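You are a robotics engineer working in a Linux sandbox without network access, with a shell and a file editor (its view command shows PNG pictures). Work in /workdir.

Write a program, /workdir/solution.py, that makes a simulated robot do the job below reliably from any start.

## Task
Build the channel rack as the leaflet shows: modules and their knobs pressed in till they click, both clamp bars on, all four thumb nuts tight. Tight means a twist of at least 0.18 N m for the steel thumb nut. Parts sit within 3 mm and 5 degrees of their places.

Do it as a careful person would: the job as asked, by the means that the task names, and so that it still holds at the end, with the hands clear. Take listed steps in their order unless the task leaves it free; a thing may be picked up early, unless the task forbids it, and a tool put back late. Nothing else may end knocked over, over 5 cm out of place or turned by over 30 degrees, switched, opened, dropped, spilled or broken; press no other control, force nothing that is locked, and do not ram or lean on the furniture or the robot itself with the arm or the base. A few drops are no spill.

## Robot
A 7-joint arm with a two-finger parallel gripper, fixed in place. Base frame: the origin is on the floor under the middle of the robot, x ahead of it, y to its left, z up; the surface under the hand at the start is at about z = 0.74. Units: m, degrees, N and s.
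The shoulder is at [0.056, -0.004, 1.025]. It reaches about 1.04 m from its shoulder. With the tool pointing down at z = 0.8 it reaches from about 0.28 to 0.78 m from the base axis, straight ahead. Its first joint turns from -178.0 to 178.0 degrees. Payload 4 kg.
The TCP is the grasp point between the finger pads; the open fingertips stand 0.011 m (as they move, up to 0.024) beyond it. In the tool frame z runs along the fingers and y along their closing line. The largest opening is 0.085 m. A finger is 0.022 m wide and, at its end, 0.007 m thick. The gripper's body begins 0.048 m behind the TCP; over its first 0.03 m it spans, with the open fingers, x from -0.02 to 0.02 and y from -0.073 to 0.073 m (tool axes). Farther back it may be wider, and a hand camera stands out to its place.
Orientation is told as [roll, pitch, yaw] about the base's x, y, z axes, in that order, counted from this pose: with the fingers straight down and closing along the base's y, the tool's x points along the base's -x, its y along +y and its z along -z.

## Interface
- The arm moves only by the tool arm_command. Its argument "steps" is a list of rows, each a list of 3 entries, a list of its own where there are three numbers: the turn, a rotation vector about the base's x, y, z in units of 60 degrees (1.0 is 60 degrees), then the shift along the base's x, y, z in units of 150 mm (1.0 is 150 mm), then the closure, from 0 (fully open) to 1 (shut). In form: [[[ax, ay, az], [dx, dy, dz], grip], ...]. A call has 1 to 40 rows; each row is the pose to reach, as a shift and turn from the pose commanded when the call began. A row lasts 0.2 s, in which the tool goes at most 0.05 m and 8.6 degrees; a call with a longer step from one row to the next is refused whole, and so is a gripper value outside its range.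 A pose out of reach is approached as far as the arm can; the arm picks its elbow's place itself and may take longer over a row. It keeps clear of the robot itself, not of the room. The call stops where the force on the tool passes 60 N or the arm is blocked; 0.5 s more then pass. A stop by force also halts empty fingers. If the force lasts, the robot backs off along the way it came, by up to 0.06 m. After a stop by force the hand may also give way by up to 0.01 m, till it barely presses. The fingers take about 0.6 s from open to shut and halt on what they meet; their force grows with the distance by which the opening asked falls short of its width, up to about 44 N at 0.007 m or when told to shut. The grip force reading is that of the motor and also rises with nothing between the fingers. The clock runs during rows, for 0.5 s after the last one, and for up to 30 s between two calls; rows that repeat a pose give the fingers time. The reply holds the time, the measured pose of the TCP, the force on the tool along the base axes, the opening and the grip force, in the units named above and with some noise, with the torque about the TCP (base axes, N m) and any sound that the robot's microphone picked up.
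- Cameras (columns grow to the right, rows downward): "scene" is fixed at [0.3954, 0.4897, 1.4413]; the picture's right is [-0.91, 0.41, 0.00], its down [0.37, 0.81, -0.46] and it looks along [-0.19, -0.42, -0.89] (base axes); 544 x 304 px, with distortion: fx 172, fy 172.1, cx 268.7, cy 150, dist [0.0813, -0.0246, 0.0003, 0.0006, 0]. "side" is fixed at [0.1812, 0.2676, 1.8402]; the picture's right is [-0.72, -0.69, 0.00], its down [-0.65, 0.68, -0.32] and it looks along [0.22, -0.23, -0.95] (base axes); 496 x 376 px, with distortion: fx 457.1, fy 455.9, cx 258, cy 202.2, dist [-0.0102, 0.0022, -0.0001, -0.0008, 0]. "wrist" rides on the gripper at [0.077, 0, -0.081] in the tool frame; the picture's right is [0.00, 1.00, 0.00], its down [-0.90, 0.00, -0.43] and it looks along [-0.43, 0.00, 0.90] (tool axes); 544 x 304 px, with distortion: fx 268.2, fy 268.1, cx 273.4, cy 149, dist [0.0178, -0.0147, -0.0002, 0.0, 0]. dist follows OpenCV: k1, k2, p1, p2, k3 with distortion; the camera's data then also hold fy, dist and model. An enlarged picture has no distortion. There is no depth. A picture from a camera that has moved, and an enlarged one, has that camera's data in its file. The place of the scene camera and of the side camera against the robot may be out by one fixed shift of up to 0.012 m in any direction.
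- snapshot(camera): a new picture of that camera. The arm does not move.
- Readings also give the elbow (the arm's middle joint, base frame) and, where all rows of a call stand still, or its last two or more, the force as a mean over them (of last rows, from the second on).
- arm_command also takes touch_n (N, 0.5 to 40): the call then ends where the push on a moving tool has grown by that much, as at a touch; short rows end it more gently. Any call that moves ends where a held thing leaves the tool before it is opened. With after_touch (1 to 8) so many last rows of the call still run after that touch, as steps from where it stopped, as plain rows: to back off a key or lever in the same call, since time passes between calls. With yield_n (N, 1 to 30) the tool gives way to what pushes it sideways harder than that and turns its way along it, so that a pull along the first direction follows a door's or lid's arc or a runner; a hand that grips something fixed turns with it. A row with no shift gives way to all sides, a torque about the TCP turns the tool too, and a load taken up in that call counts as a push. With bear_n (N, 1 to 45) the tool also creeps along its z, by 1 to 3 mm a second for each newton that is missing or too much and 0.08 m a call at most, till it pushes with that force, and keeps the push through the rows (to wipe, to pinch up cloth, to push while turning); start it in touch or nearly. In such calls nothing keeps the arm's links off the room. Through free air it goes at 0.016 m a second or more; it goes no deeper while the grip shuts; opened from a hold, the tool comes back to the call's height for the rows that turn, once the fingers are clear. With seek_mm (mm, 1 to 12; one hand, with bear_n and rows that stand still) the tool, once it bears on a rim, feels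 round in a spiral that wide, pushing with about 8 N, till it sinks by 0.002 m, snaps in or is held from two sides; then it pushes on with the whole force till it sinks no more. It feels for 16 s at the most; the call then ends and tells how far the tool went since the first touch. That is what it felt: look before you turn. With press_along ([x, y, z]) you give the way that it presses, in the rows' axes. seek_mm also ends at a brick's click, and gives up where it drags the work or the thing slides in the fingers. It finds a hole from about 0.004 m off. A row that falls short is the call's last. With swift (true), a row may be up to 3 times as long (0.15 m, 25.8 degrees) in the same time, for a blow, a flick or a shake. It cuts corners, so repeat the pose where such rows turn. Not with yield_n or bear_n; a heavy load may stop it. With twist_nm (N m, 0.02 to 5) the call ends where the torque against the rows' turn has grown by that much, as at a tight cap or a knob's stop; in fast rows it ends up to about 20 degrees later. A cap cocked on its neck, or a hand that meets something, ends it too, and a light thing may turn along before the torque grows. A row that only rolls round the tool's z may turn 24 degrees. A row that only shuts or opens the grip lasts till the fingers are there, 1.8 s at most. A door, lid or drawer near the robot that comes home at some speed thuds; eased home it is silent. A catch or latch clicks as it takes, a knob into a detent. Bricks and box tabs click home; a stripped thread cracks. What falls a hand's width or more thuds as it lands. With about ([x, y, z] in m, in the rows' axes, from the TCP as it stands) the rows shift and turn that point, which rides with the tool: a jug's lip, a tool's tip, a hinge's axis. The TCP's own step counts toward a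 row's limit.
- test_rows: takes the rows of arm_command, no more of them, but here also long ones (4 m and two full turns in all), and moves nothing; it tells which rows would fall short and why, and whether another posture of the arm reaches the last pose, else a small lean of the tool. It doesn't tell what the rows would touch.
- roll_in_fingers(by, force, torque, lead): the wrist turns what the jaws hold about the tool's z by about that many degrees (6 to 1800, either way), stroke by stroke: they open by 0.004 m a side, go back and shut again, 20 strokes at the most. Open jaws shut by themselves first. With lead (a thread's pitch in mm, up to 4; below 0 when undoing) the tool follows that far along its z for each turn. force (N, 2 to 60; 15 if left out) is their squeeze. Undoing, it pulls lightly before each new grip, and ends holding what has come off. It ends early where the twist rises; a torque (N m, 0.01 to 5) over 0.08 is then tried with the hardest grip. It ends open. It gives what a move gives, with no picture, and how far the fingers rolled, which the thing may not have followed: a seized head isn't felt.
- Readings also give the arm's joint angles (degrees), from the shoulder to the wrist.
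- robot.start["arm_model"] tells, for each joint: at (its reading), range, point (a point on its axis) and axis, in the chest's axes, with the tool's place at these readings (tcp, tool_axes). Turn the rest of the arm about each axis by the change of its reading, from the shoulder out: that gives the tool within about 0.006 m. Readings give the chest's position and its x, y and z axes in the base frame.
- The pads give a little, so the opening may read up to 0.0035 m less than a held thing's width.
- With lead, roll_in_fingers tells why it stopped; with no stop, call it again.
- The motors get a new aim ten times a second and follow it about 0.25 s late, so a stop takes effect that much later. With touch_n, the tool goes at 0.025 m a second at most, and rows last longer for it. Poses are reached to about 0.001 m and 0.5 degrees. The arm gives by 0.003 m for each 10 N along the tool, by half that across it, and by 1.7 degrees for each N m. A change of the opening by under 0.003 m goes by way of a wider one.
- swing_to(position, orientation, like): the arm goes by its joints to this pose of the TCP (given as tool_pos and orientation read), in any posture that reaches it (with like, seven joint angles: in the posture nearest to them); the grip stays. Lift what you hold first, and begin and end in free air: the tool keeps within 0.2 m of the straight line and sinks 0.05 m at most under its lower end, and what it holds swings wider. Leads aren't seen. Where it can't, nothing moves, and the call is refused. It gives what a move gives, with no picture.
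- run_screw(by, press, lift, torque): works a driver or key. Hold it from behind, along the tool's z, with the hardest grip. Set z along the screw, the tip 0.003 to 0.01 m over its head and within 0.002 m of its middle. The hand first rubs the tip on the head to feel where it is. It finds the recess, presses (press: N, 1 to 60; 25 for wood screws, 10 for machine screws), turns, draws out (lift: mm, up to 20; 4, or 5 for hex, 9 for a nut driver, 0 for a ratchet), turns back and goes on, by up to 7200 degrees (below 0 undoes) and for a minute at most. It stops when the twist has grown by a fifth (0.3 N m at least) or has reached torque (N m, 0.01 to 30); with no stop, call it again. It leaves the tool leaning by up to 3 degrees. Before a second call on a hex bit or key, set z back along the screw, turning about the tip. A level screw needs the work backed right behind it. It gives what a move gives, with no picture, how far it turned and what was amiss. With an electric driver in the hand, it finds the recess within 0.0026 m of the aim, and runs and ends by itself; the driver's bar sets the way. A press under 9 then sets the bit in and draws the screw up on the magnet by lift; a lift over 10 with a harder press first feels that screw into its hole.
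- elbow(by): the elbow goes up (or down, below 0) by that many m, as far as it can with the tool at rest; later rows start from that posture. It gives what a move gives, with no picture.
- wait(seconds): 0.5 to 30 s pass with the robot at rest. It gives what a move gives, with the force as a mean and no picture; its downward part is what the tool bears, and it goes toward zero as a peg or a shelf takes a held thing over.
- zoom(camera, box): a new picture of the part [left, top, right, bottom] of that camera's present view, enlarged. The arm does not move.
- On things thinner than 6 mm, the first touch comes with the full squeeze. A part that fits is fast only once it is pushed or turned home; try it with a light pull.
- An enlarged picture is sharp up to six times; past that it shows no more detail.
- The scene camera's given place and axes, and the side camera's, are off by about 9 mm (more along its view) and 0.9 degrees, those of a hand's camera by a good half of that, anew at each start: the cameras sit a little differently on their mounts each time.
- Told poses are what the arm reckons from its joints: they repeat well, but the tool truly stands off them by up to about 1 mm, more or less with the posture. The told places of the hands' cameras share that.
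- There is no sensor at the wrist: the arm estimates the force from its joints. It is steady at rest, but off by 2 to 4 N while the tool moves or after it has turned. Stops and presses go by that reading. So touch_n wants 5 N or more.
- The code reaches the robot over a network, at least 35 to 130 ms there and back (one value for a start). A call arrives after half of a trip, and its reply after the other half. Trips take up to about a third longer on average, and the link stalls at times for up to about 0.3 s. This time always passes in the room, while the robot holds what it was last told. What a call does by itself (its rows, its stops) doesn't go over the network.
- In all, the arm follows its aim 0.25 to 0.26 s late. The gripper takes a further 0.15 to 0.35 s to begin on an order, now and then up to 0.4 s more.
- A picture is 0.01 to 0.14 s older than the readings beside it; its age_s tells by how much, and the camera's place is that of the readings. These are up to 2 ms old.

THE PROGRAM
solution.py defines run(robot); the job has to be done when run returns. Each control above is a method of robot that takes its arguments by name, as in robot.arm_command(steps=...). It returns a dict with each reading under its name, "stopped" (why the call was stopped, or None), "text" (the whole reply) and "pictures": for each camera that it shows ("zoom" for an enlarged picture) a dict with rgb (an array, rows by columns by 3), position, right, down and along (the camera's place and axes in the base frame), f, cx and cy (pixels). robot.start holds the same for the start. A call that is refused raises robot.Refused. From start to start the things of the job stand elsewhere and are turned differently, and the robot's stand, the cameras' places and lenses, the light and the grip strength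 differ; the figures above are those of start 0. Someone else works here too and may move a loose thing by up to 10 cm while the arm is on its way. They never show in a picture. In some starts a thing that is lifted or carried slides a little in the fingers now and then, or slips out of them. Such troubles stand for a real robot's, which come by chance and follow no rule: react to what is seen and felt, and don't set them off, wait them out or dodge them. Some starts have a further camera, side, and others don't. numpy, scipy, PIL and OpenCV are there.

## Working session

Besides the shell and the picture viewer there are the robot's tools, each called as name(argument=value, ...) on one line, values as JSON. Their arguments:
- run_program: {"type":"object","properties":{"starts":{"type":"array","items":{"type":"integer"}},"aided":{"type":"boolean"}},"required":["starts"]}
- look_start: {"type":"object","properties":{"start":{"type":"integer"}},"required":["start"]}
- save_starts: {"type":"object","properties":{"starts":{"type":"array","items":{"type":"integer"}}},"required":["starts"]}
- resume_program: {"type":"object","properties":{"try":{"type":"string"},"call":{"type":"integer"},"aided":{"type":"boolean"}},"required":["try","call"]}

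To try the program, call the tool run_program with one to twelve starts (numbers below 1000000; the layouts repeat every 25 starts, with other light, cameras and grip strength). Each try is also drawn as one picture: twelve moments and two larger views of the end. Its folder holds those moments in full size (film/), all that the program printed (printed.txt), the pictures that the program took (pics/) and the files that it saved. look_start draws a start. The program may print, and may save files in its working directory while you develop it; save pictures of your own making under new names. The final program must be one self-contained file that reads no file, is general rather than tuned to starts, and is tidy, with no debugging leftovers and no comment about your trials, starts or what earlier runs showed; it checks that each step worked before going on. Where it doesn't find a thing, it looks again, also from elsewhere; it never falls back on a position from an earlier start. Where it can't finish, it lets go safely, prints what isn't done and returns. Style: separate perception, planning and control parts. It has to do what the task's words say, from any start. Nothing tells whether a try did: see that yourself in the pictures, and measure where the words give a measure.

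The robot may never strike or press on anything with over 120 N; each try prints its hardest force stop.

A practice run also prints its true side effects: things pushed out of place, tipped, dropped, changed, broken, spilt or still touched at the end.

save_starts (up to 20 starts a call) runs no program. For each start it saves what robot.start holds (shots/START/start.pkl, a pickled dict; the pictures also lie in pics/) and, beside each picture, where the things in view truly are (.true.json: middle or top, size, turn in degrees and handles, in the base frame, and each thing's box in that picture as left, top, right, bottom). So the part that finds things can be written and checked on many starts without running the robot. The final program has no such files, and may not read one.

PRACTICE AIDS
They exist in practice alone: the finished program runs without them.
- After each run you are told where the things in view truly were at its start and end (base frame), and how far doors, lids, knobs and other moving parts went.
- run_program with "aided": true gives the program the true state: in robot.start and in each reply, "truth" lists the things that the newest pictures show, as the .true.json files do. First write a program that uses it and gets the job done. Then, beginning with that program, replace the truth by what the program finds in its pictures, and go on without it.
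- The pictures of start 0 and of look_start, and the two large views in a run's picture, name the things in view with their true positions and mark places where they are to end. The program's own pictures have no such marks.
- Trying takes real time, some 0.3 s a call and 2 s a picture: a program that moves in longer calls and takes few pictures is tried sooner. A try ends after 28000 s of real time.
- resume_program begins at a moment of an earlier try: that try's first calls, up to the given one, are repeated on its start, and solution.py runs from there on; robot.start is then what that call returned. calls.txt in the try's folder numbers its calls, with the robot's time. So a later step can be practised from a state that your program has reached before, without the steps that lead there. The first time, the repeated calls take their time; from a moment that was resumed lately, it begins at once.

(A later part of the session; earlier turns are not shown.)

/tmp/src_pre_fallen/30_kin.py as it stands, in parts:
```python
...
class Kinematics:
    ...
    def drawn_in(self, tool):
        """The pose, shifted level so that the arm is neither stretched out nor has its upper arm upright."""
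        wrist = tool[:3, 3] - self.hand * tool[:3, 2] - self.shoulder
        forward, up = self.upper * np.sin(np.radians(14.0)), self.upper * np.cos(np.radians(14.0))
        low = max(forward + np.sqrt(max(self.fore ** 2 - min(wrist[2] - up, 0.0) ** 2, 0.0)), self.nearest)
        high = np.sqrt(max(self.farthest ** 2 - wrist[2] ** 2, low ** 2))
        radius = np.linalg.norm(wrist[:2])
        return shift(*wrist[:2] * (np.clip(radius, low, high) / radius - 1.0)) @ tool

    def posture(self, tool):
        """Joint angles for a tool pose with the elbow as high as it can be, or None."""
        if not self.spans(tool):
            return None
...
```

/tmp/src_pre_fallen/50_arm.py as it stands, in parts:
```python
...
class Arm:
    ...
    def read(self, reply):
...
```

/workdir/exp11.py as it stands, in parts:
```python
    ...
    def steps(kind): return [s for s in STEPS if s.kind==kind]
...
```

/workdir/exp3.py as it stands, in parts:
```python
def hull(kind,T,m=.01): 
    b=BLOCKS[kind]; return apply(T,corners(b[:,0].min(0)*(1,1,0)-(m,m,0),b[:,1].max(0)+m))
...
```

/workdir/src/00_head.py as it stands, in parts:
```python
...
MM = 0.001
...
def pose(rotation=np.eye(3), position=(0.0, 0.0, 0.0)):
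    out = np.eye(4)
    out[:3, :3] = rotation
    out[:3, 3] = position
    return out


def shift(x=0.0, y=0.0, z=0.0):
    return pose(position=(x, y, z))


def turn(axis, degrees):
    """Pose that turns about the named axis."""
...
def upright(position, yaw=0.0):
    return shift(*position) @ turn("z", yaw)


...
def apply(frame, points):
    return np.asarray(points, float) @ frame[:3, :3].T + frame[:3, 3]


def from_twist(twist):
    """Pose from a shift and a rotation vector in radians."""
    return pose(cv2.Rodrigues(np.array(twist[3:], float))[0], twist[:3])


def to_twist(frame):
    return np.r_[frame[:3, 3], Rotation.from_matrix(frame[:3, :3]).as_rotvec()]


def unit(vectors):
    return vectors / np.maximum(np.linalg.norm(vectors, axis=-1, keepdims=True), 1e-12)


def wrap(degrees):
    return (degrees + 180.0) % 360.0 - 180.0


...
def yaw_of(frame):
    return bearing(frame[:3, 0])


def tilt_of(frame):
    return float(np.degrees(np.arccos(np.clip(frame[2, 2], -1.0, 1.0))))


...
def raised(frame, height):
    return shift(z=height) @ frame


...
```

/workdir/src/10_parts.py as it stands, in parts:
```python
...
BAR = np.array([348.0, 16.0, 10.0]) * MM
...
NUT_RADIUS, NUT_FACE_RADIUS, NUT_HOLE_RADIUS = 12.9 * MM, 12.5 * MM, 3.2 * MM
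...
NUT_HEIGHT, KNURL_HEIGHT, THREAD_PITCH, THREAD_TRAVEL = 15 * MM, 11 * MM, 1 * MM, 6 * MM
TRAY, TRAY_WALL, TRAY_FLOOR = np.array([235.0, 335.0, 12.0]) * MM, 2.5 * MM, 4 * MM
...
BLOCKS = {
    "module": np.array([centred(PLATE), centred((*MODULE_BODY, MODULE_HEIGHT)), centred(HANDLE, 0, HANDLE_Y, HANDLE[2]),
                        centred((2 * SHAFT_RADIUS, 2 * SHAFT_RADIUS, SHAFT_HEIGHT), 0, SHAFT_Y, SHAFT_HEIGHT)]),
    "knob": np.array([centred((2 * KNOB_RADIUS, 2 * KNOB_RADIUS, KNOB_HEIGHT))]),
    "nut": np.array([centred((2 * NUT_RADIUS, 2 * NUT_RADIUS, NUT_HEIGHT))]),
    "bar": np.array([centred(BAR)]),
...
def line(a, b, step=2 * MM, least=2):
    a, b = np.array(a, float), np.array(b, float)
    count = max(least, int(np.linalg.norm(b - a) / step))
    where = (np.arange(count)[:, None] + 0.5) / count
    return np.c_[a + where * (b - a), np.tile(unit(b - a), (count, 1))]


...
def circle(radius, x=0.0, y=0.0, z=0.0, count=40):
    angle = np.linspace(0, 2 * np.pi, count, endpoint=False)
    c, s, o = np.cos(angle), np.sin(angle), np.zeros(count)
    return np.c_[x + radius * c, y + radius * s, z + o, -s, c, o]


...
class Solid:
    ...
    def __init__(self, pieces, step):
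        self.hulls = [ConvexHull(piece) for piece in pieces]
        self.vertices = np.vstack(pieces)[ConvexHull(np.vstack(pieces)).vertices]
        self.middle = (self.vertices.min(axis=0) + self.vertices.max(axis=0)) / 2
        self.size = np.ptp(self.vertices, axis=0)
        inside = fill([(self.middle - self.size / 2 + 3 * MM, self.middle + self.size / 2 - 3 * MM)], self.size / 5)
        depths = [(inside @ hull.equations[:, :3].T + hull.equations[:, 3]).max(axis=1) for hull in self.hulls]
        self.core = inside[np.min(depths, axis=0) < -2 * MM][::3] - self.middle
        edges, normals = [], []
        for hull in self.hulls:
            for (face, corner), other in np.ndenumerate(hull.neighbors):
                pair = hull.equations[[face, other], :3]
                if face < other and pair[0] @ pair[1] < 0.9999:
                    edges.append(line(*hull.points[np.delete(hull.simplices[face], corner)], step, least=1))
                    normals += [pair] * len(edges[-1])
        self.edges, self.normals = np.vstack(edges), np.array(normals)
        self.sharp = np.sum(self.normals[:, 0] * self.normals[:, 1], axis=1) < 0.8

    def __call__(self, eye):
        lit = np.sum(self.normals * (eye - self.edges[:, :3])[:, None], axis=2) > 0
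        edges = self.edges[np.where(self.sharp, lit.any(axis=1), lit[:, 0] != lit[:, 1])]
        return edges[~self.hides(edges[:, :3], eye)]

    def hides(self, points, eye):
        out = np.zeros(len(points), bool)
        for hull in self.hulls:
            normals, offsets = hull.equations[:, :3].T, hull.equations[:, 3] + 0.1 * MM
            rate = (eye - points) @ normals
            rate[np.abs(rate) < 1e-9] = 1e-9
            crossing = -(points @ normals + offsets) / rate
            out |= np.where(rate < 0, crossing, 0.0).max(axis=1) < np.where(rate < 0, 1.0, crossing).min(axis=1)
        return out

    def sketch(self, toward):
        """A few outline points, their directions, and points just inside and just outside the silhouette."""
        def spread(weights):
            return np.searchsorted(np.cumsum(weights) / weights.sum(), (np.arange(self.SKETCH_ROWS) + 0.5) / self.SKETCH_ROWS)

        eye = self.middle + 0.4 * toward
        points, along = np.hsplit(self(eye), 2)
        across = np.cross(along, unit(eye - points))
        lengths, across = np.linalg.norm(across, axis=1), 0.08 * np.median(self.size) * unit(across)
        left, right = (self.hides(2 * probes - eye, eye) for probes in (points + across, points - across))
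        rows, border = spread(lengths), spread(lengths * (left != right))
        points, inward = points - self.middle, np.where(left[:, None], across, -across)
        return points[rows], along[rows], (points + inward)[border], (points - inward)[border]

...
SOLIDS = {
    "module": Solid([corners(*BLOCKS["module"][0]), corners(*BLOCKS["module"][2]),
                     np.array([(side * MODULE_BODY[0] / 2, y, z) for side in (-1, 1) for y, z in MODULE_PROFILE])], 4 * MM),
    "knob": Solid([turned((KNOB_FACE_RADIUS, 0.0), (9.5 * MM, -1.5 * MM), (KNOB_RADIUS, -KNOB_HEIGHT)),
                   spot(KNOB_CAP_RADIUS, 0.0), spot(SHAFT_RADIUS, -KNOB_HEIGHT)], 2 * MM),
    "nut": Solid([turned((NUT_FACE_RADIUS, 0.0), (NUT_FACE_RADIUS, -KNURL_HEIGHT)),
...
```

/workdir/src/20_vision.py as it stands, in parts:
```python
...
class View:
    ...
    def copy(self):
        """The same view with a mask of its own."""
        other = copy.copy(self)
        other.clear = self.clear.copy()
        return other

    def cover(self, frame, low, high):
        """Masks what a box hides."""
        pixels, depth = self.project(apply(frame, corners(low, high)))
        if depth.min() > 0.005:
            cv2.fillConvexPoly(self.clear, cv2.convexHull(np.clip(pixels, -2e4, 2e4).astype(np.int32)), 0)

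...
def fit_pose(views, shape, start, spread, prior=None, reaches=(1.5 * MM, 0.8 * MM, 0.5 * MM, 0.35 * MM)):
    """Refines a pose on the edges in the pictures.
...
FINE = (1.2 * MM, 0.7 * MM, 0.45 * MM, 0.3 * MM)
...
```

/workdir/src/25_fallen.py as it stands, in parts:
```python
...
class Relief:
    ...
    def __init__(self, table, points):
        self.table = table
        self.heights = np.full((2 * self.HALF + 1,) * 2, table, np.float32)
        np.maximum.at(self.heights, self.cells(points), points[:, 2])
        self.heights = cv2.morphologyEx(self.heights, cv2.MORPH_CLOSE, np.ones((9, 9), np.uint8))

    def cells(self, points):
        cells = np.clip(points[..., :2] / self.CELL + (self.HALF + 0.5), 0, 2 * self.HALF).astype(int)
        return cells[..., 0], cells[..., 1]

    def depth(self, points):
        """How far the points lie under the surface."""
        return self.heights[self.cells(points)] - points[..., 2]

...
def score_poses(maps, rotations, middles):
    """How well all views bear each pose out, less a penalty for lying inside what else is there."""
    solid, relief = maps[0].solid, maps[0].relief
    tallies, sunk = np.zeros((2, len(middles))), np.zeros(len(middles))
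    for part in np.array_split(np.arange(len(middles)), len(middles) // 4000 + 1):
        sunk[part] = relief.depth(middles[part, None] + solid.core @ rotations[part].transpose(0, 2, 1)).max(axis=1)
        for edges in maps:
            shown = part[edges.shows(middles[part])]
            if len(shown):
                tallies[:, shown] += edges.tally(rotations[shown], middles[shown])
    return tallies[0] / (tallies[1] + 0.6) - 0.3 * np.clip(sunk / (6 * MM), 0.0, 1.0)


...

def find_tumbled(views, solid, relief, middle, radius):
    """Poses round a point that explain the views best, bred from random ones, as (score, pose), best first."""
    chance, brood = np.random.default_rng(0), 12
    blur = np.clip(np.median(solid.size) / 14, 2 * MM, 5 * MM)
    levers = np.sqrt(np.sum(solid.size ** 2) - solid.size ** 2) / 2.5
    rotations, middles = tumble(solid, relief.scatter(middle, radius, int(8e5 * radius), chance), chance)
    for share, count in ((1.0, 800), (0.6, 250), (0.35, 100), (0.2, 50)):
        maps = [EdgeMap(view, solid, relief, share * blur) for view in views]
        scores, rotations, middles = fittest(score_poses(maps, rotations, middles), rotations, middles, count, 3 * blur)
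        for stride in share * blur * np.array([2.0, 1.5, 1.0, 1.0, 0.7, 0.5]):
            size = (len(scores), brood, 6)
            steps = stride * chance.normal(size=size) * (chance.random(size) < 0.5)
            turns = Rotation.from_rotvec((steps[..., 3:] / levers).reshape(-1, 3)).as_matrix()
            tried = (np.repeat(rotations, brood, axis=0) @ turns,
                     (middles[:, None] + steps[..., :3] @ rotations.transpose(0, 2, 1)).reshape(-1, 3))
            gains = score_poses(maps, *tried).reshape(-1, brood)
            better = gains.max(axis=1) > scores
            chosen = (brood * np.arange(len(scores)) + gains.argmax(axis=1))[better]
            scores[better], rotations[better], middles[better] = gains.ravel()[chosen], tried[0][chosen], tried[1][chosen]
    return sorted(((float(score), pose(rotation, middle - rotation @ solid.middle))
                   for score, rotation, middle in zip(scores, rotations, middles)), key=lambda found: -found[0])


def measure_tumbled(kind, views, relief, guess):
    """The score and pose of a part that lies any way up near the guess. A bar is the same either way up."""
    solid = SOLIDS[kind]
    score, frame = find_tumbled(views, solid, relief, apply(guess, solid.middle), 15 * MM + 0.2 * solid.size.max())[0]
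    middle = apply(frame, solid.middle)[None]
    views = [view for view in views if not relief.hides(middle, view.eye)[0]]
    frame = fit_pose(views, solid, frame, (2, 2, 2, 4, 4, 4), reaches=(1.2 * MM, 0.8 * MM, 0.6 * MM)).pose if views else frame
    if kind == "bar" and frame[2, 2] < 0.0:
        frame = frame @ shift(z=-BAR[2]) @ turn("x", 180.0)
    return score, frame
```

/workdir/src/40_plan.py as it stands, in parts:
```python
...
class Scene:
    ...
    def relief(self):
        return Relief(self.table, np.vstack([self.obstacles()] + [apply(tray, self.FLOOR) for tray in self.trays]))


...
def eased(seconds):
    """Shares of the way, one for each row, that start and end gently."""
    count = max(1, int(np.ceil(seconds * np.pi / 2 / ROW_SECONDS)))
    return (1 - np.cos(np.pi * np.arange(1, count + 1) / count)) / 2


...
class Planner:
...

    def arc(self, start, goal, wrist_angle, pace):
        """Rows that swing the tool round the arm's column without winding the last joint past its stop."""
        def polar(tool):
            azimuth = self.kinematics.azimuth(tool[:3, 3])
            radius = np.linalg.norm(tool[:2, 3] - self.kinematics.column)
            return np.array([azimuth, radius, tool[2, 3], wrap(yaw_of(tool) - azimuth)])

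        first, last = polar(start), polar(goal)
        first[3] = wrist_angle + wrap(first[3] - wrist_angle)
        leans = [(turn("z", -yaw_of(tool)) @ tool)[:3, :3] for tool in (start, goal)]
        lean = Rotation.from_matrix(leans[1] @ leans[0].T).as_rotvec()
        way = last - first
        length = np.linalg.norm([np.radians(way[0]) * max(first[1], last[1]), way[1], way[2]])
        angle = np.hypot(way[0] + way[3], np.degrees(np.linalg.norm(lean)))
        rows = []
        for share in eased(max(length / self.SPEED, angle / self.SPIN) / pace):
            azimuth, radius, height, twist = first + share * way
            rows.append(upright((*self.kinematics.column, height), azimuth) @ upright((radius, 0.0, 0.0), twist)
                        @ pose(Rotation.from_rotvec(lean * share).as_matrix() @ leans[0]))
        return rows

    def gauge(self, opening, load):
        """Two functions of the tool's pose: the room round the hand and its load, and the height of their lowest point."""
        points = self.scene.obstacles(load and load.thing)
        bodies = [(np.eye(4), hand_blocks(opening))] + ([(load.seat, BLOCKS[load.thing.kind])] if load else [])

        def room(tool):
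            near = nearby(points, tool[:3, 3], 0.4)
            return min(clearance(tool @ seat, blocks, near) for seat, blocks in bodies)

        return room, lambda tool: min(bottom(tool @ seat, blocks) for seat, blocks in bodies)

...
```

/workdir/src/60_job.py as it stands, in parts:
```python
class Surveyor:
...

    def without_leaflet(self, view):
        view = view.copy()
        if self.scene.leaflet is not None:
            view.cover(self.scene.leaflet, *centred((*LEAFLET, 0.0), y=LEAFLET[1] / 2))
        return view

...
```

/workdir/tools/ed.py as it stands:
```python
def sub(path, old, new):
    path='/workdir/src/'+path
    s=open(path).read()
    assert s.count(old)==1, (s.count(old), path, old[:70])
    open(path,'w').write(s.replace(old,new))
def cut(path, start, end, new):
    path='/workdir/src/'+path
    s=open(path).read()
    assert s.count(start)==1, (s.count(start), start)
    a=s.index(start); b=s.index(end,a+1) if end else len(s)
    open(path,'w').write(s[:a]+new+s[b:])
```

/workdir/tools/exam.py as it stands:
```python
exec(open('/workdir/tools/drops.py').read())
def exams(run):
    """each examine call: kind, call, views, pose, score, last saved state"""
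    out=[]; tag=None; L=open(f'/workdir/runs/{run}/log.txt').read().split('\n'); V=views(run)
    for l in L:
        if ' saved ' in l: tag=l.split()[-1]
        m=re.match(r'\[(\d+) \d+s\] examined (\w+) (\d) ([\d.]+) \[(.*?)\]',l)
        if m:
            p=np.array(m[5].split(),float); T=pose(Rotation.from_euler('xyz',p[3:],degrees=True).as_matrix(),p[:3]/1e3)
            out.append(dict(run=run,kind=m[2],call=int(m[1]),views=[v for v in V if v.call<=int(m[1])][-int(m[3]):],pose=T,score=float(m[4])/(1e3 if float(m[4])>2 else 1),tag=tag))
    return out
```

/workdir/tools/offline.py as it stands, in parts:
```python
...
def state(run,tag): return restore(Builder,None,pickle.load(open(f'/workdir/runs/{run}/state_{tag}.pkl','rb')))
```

View /workdir/view/a.png

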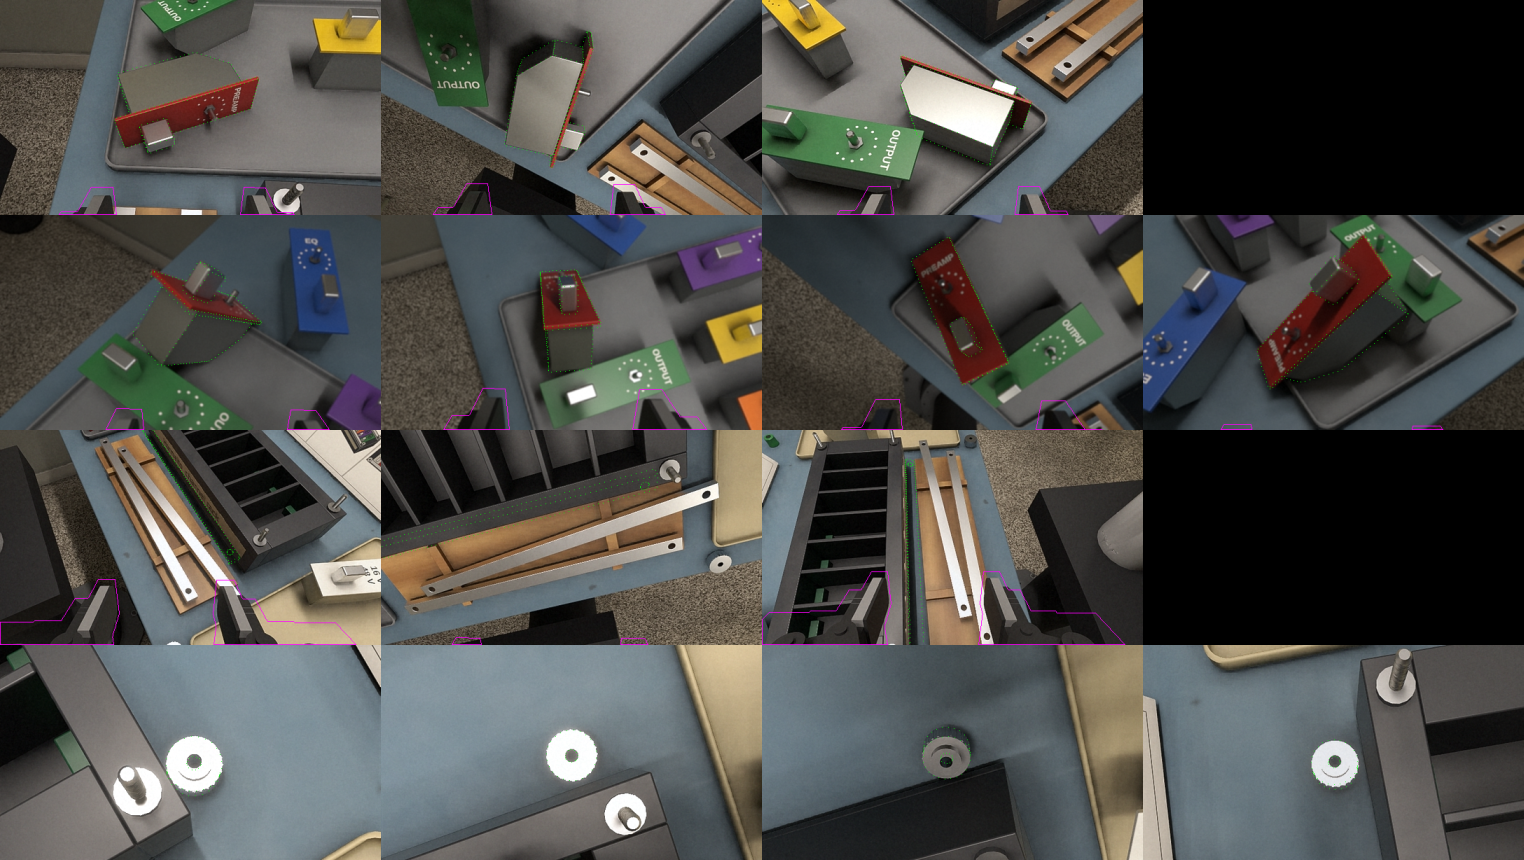

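```bash
cd /workdir && python3 - <<'EOF'
exec(open('/workdir/tools/ed.py').read())
# routes
sub('30_kin.py','''        """The pose, shifted level so that the arm is neither stretched out nor has its upper arm upright."""''',
'''        """The pose, shifted level so that the upper arm isn't upright, nor the arm stretched or its wrist at the stop."""''')
sub('30_kin.py','''        radius = np.linalg.norm(wrist[:2])
        return shift(''','''        radius = np.linalg.norm(wrist[:2])
        slope = np.arcsin(-tool[:2, 2] @ unit(wrist[:2])) - np.radians(21.0)
        elbow = np.arcsin(np.clip((wrist[2] + self.fore * np.sin(slope)) / self.upper, -1.0, 1.0))
        if elbow > -slope:
            high = np.clip(self.upper * np.cos(elbow) + self.fore * np.cos(slope), low, high)
        return shift(''')
cut('40_plan.py','    def arc(self','    def gauge','''    def arc(self, start, goal, wrist_angle, pace):
        """Rows that swing the tool round the arm's column without winding the last joint past its stop.

        A hand that leans far straightens up while it turns, or else the wrist would turn over.
        """
        def polar(tool):
            azimuth = self.kinematics.azimuth(tool[:3, 3])
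            radius = np.linalg.norm(tool[:2, 3] - self.kinematics.column)
            lean = to_twist(turn("z", -yaw_of(tool)) @ tool @ turn("x", 180.0))[3:]
            return np.r_[azimuth, radius, tool[2, 3], wrap(yaw_of(tool) - azimuth), np.degrees(lean)]

        first, last = polar(start), polar(goal)
        first[3] = wrist_angle + wrap(first[3] - wrist_angle)
        way = last - first
        excess = min(abs(way[3]) / 60.0, 1.0) * max(np.linalg.norm(first[4:] + way[4:] / 2) - 20.0, 0.0)
        length = np.linalg.norm([np.radians(way[0]) * max(first[1], last[1]), way[1], way[2]])
        angle = np.hypot(way[0] + way[3], np.linalg.norm(way[4:]) + 2 * excess)
        rows = []
        for share in eased(max(length / self.SPEED, angle / self.SPIN) / pace):
            azimuth, radius, height, twist, *lean = first + share * way
            lean = unit(np.array(lean)) * max(np.linalg.norm(lean) - excess * np.sin(np.pi * share), 0.0)
            rows.append(upright((*self.kinematics.column, height), azimuth) @ upright((radius, 0.0, 0.0), twist)
                        @ from_twist(np.r_[0.0, 0.0, 0.0, np.radians(lean)]) @ turn("x", 180.0))
        return rows

''')
# solids
sub('10_parts.py','''        edges, normals = [], []
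''','''        edges, normals, weights = [], [], []
''')
sub('10_parts.py','''                    edges.append(line(*hull.points[np.delete(hull.simplices[face], corner)], step, least=1))
                    normals += [pair] * len(edges[-1])
        self.edges, self.normals = np.vstack(edges), np.array(normals)
''','''                    a, b = hull.points[np.delete(hull.simplices[face], corner)]
                    edges.append(line(a, b, step, least=1))
                    normals += [pair] * len(edges[-1])
                    weights += [np.linalg.norm(b - a) ** 0.6 / len(edges[-1])] * len(edges[-1])
        self.edges, self.normals, self.weights = np.vstack(edges), np.array(normals), np.array(weights)
''')
cut('10_parts.py','    def __call__(self, eye)','    def hides(self','''    def __call__(self, eye):
        return self.edges[self.visible(eye)]

    def visible(self, eye):
        lit = np.sum(self.normals * (eye - self.edges[:, :3])[:, None], axis=2) > 0
        rows = np.flatnonzero(np.where(self.sharp, lit.any(axis=1), lit[:, 0] != lit[:, 1]))
        return rows[~self.hides(self.edges[rows, :3], eye)]

''')
sub('10_parts.py','''        """A few outline points, their directions, and points just inside and just outside the silhouette."""''',
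'''        """A few outline points, their directions, and points just inside and just outside the silhouette.

        Short edges get more than their share of the points, since they tell more.
        """''')
sub('10_parts.py','''        points, along = np.hsplit(self(eye), 2)
        across = np.cross(along, unit(eye - points))
        lengths, across = np.linalg.norm(across, axis=1), 0.08''','''        visible = self.visible(eye)
        points, along = np.hsplit(self.edges[visible], 2)
        across = np.cross(along, unit(eye - points))
        lengths, across = self.weights[visible] * np.linalg.norm(across, axis=1), 0.08''')
sub('25_fallen.py','''np.ones((9, 9), np.uint8))

''','''np.ones((9, 9), np.uint8))
        self.floor = cv2.erode(np.minimum(self.heights, table + TRAY_FLOOR), np.ones((5, 5), np.uint8))

''')
sub('25_fallen.py','''    def hides(self, points, eye):
        rays''','''    def sunk(self, solid, rotations, middles):
        """How surely a solid at each pose reaches into the table or into what stands on it (0 to 1)."""
        inner = self.depth(middles[:, None] + solid.core @ rotations.transpose(0, 2, 1)).max(axis=1)
        spokes = solid.vertices - solid.middle
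        lowest = middles + np.einsum("nij,nj->ni", rotations, spokes[np.argmin(rotations[:, 2] @ spokes.T, axis=1)])
        under = self.floor[self.cells(lowest)] - lowest[:, 2] - 0.04 * np.median(solid.size)
        return np.clip(np.maximum(inner / (6 * MM), under / (4 * MM)), 0.0, 1.0)

    def hides(self, points, eye):
        rays''')
sub('25_fallen.py','''relief.depth(middles[part, None] + solid.core @ rotations[part].transpose(0, 2, 1)).max(axis=1)''','''relief.sunk(solid, rotations[part], middles[part])''')
sub('25_fallen.py','''0.3 * np.clip(sunk / (6 * MM), 0.0, 1.0)''','''0.3 * sunk''')
sub('25_fallen.py','''def find_tumbled(views, solid, relief, middle, radius):''','''def find_tumbled(views, solid, relief, middle, radius, guesses=()):''')
sub('25_fallen.py','''    for share, count in ((1.0, 800)''','''    for guess in guesses:
        rotations, middles = np.r_[rotations, [guess[:3, :3]]], np.r_[middles, [apply(guess, solid.middle)]]
    for share, count in ((1.0, 800)''')
sub('25_fallen.py','''            turns = Rotation.from_rotvec((steps[..., 3:] / levers).reshape(-1, 3)).as_matrix()
''','''            steps[:, ::2, :3] *= np.maximum(solid.size / np.median(solid.size), 1.0) ** 0.7
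            turns = Rotation.from_rotvec((steps[..., 3:] / levers).reshape(-1, 3)).as_matrix()
''')
cut('25_fallen.py','def measure_tumbled',None,'''def boss_is_up(views, face):
    """Whether the hole in a nut's level face lies a boss's height above the rim of that face."""
    spread = (0.3, 0.3, 0.3, 0.01, 0.01, 0.01)
    rim = fit_pose(views, lambda eye: circle(NUT_FACE_RADIUS), face, (1, 1, 1, 1, 1, 0.01), reaches=FINE).pose
    flush, high = (fit_pose(views, lambda eye: circle(NUT_HOLE_RADIUS), raised(rim, height), spread, reaches=FINE[1:]).support
                   for height in (0.0, NUT_HEIGHT - KNURL_HEIGHT))
    note("boss", flush * 100, high * 100)
    return high > flush, rim


def measure_tumbled(kind, views, relief, guess):
    """The score and the fit of a part that lies any way up near the guess. A bar is the same either way up."""
    solid = SOLIDS[kind]
    score, frame = find_tumbled(views, solid, relief, apply(guess, solid.middle), 15 * MM + 0.2 * solid.size.max(), [guess])[0]
    if kind == "bar" and frame[2, 2] < 0.0:
        frame = frame @ shift(z=-BAR[2]) @ turn("x", 180.0)
    if kind == "nut" and abs(frame[2, 2]) > 0.95:
        over = shift(z=-KNURL_HEIGHT) @ turn("x", 180.0)
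        flipped, face = boss_is_up(views, frame if frame[2, 2] > 0.0 else frame @ over)
        frame = face @ over if flipped else face
    views = [view for view in views if not relief.hides(apply(frame, solid.middle)[None], view.eye)[0]] or views
    return score, fit_pose(views, solid, frame, (2, 2, 2, 4, 4, 4), reaches=(1.2 * MM, 0.8 * MM, 0.6 * MM))
''')
sub('60_job.py','''    def without_leaflet(self, view):
        view = view.copy()
''','''    def without_known(self, view):
        """The view with the leaflet and the known loose parts masked."""
        view = view.copy()
        for thing in self.scene.loose:
            for low, high in BLOCKS[thing.kind]:
                view.cover(thing.pose, low - 2 * MM, high + 2 * MM)
''')
s=open('/workdir/src/60_job.py').read().replace('without_leaflet','without_known'); open('/workdir/src/60_job.py','w').write(s)
EOF
cat > /tmp/t10.py <<'EOF'
exec(open('/workdir/tools/exam.py').read())
notes=[]
def note(*a): notes.append(a)
for run in sys.argv[1:]:
    last=None
    for e in exams(run):
        w=state(run,e['tag']); sc=w.scene; kind=e['kind']
        c=[t for t in sc.loose if t.kind==kind and (t.fallen or t.pose[2,3]>.79 and tilt_of(t.pose)>15 or (kind=='bar' and t.pose[2,3]>.8))]
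        for t in c: sc.loose.remove(t)
        V=[w.without_known(v) for v in e['views']]; t0=time.time(); notes.clear()
        g=e['pose'] if not(run.endswith('100') and e['call']==424) else upright((.354,-.087,.766),-85)
        s,f=measure_tumbled(kind,V,sc.relief(),g)
        print(run[-3:],e['call'],kind,len(c),f"was {e['score']:.2f} t{tilt_of(e['pose']):.0f} now {s:.2f} t{tilt_of(f.pose):.0f} sup {f.support:.2f} seen {f.seen:.1f} moved {np.linalg.norm(apply(f.pose,SOLIDS[kind].middle)-apply(g,SOLIDS[kind].middle))*1e3:.0f}",[np.round(n[1:]) for n in notes] or '',round(time.time()-t0),flush=True)
EOF
export OMP_NUM_THREADS=1 OPENBLAS_NUM_THREADS=1; (python3 /tmp/t10.py 033_start100 033_start101 > /tmp/o1 2>&1 & python3 /tmp/t10.py 033_start103 033_start104 > /tmp/o2 2>&1; wait); cat /tmp/o1 /tmp/o2 | sort -k3,3 -s | sed 's/array//'
```

```text
100 424 bar 1 was 0.42 t16 now 0.41 t3 sup 0.94 seen 2.6 moved 1  5
103 395 bar 1 was 0.70 t1 now 0.70 t2 sup 0.85 seen 3.5 moved 0  7
103 429 bar 1 was 0.50 t0 now 0.48 t0 sup 0.78 seen 2.8 moved 0  5
104 368 bar 1 was 0.68 t2 now 0.66 t3 sup 0.85 seen 3.8 moved 0  6
104 400 bar 1 was 0.55 t3 now 0.53 t3 sup 0.92 seen 2.7 moved 0  4
104 432 bar 1 was 0.56 t4 now 0.55 t4 sup 0.91 seen 2.7 moved 0  5
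104 466 bar 1 was 0.56 t3 now 0.55 t3 sup 0.93 seen 2.7 moved 0  4
104 499 bar 1 was 0.56 t4 now 0.55 t4 sup 0.90 seen 2.7 moved 0  4
104 531 bar 1 was 0.55 t3 now 0.54 t3 sup 0.93 seen 2.7 moved 0  5
100 122 knob 1 was 0.32 t8 now 0.24 t56 sup 0.32 seen 3.8 moved 36  5
100 137 knob 1 was 0.34 t5 now 0.28 t95 sup 0.40 seen 1.8 moved 16  4
100 153 knob 1 was 0.79 t88 now 0.80 t88 sup 0.97 seen 3.6 moved 0  4
100 187 knob 1 was 0.79 t2 now 0.80 t2 sup 0.93 seen 3.9 moved 0  4
100 290 knob 1 was 0.79 t1 now 0.79 t1 sup 0.91 seen 3.9 moved 0  4
103 127 knob 1 was 0.81 t1 now 0.81 t1 sup 0.85 seen 3.9 moved 0  5
103 230 knob 1 was 0.78 t1 now 0.78 t2 sup 0.79 seen 3.9 moved 0  4
104 120 knob 1 was 0.80 t1 now 0.81 t1 sup 0.89 seen 3.9 moved 0  4
104 200 knob 1 was 0.82 t0 now 0.82 t0 sup 0.90 seen 3.9 moved 0  4
100 222 module 1 was 0.66 t0 now 0.63 t0 sup 0.76 seen 3.8 moved 0  5
100 328 module 1 was 0.49 t88 now 0.47 t88 sup 0.67 seen 2.6 moved 0  3
100 342 module 1 was 0.34 t165 now 0.23 t43 sup 0.28 seen 2.5 moved 86  5
100 358 module 1 was 0.30 t170 now 0.21 t131 sup 0.24 seen 2.2 moved 71  5
100 373 module 1 was 0.30 t160 now 0.32 t151 sup 0.23 seen 1.6 moved 125  5
100 386 module 1 was 0.38 t19 now 0.35 t23 sup 0.41 seen 1.3 moved 54  4
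103 163 module 1 was 0.59 t0 now 0.58 t1 sup 0.66 seen 3.1 moved 1  5
103 265 module 1 was 0.36 t150 now 0.30 t143 sup 0.42 seen 1.1 moved 85  5
103 281 module 1 was 0.39 t16 now 0.50 t174 sup 0.31 seen 0.6 moved 43  4
103 295 module 1 was 0.39 t172 now 0.46 t169 sup 0.12 seen 0.6 moved 56  5
103 310 module 1 was 0.40 t6 now 0.51 t176 sup 0.21 seen 0.6 moved 43  5
103 326 module 1 was 0.33 t163 now 0.27 t21 sup 0.37 seen 0.7 moved 148  4
104 235 module 1 was 0.35 t161 now 0.20 t74 sup 0.25 seen 0.9 moved 131  4
104 250 module 1 was 0.36 t160 now 0.21 t13 sup 0.17 seen 1.4 moved 105  4
104 265 module 1 was 0.44 t45 now 0.50 t46 sup 0.71 seen 2.7 moved 1  4
104 280 module 1 was 0.35 t161 now 0.36 t20 sup 0.28 seen 2.3 moved 86  4
104 295 module 1 was 0.37 t168 now 0.22 t133 sup 0.19 seen 0.4 moved 25  4
100 89 nut 1 was 0.70 t2 now 0.66 t178 sup 0.74 seen 3.6 moved 4 [([59., 84.])] 4
100 256 nut 1 was 0.65 t0 now 0.63 t180 sup 0.80 seen 3.6 moved 4 [([39., 98.])] 4
101 85 nut 1 was 0.64 t2 now 0.65 t1 sup 0.93 seen 3.6 moved 0 [([96., 32.])] 4
103 89 nut 1 was 0.61 t1 now 0.61 t2 sup 0.78 seen 3.6 moved 0 [([71., 36.])] 5
103 196 nut 1 was 0.61 t2 now 0.60 t2 sup 0.82 seen 3.9 moved 0 [([79., 48.])] 4
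103 359 nut 1 was 0.63 t4 now 0.62 t3 sup 0.84 seen 3.6 moved 0 [([74., 50.])] 4
104 85 nut 1 was 0.68 t0 now 0.68 t0 sup 0.94 seen 3.9 moved 0 [([98., 32.])] 4
104 166 nut 1 was 0.69 t0 now 0.70 t0 sup 0.95 seen 3.6 moved 0 [([100.,  32.])] 4
104 331 nut 1 was 0.68 t1 now 0.66 t0 sup 0.94 seen 3.4 moved 0 [([100.,  31.])] 4
```

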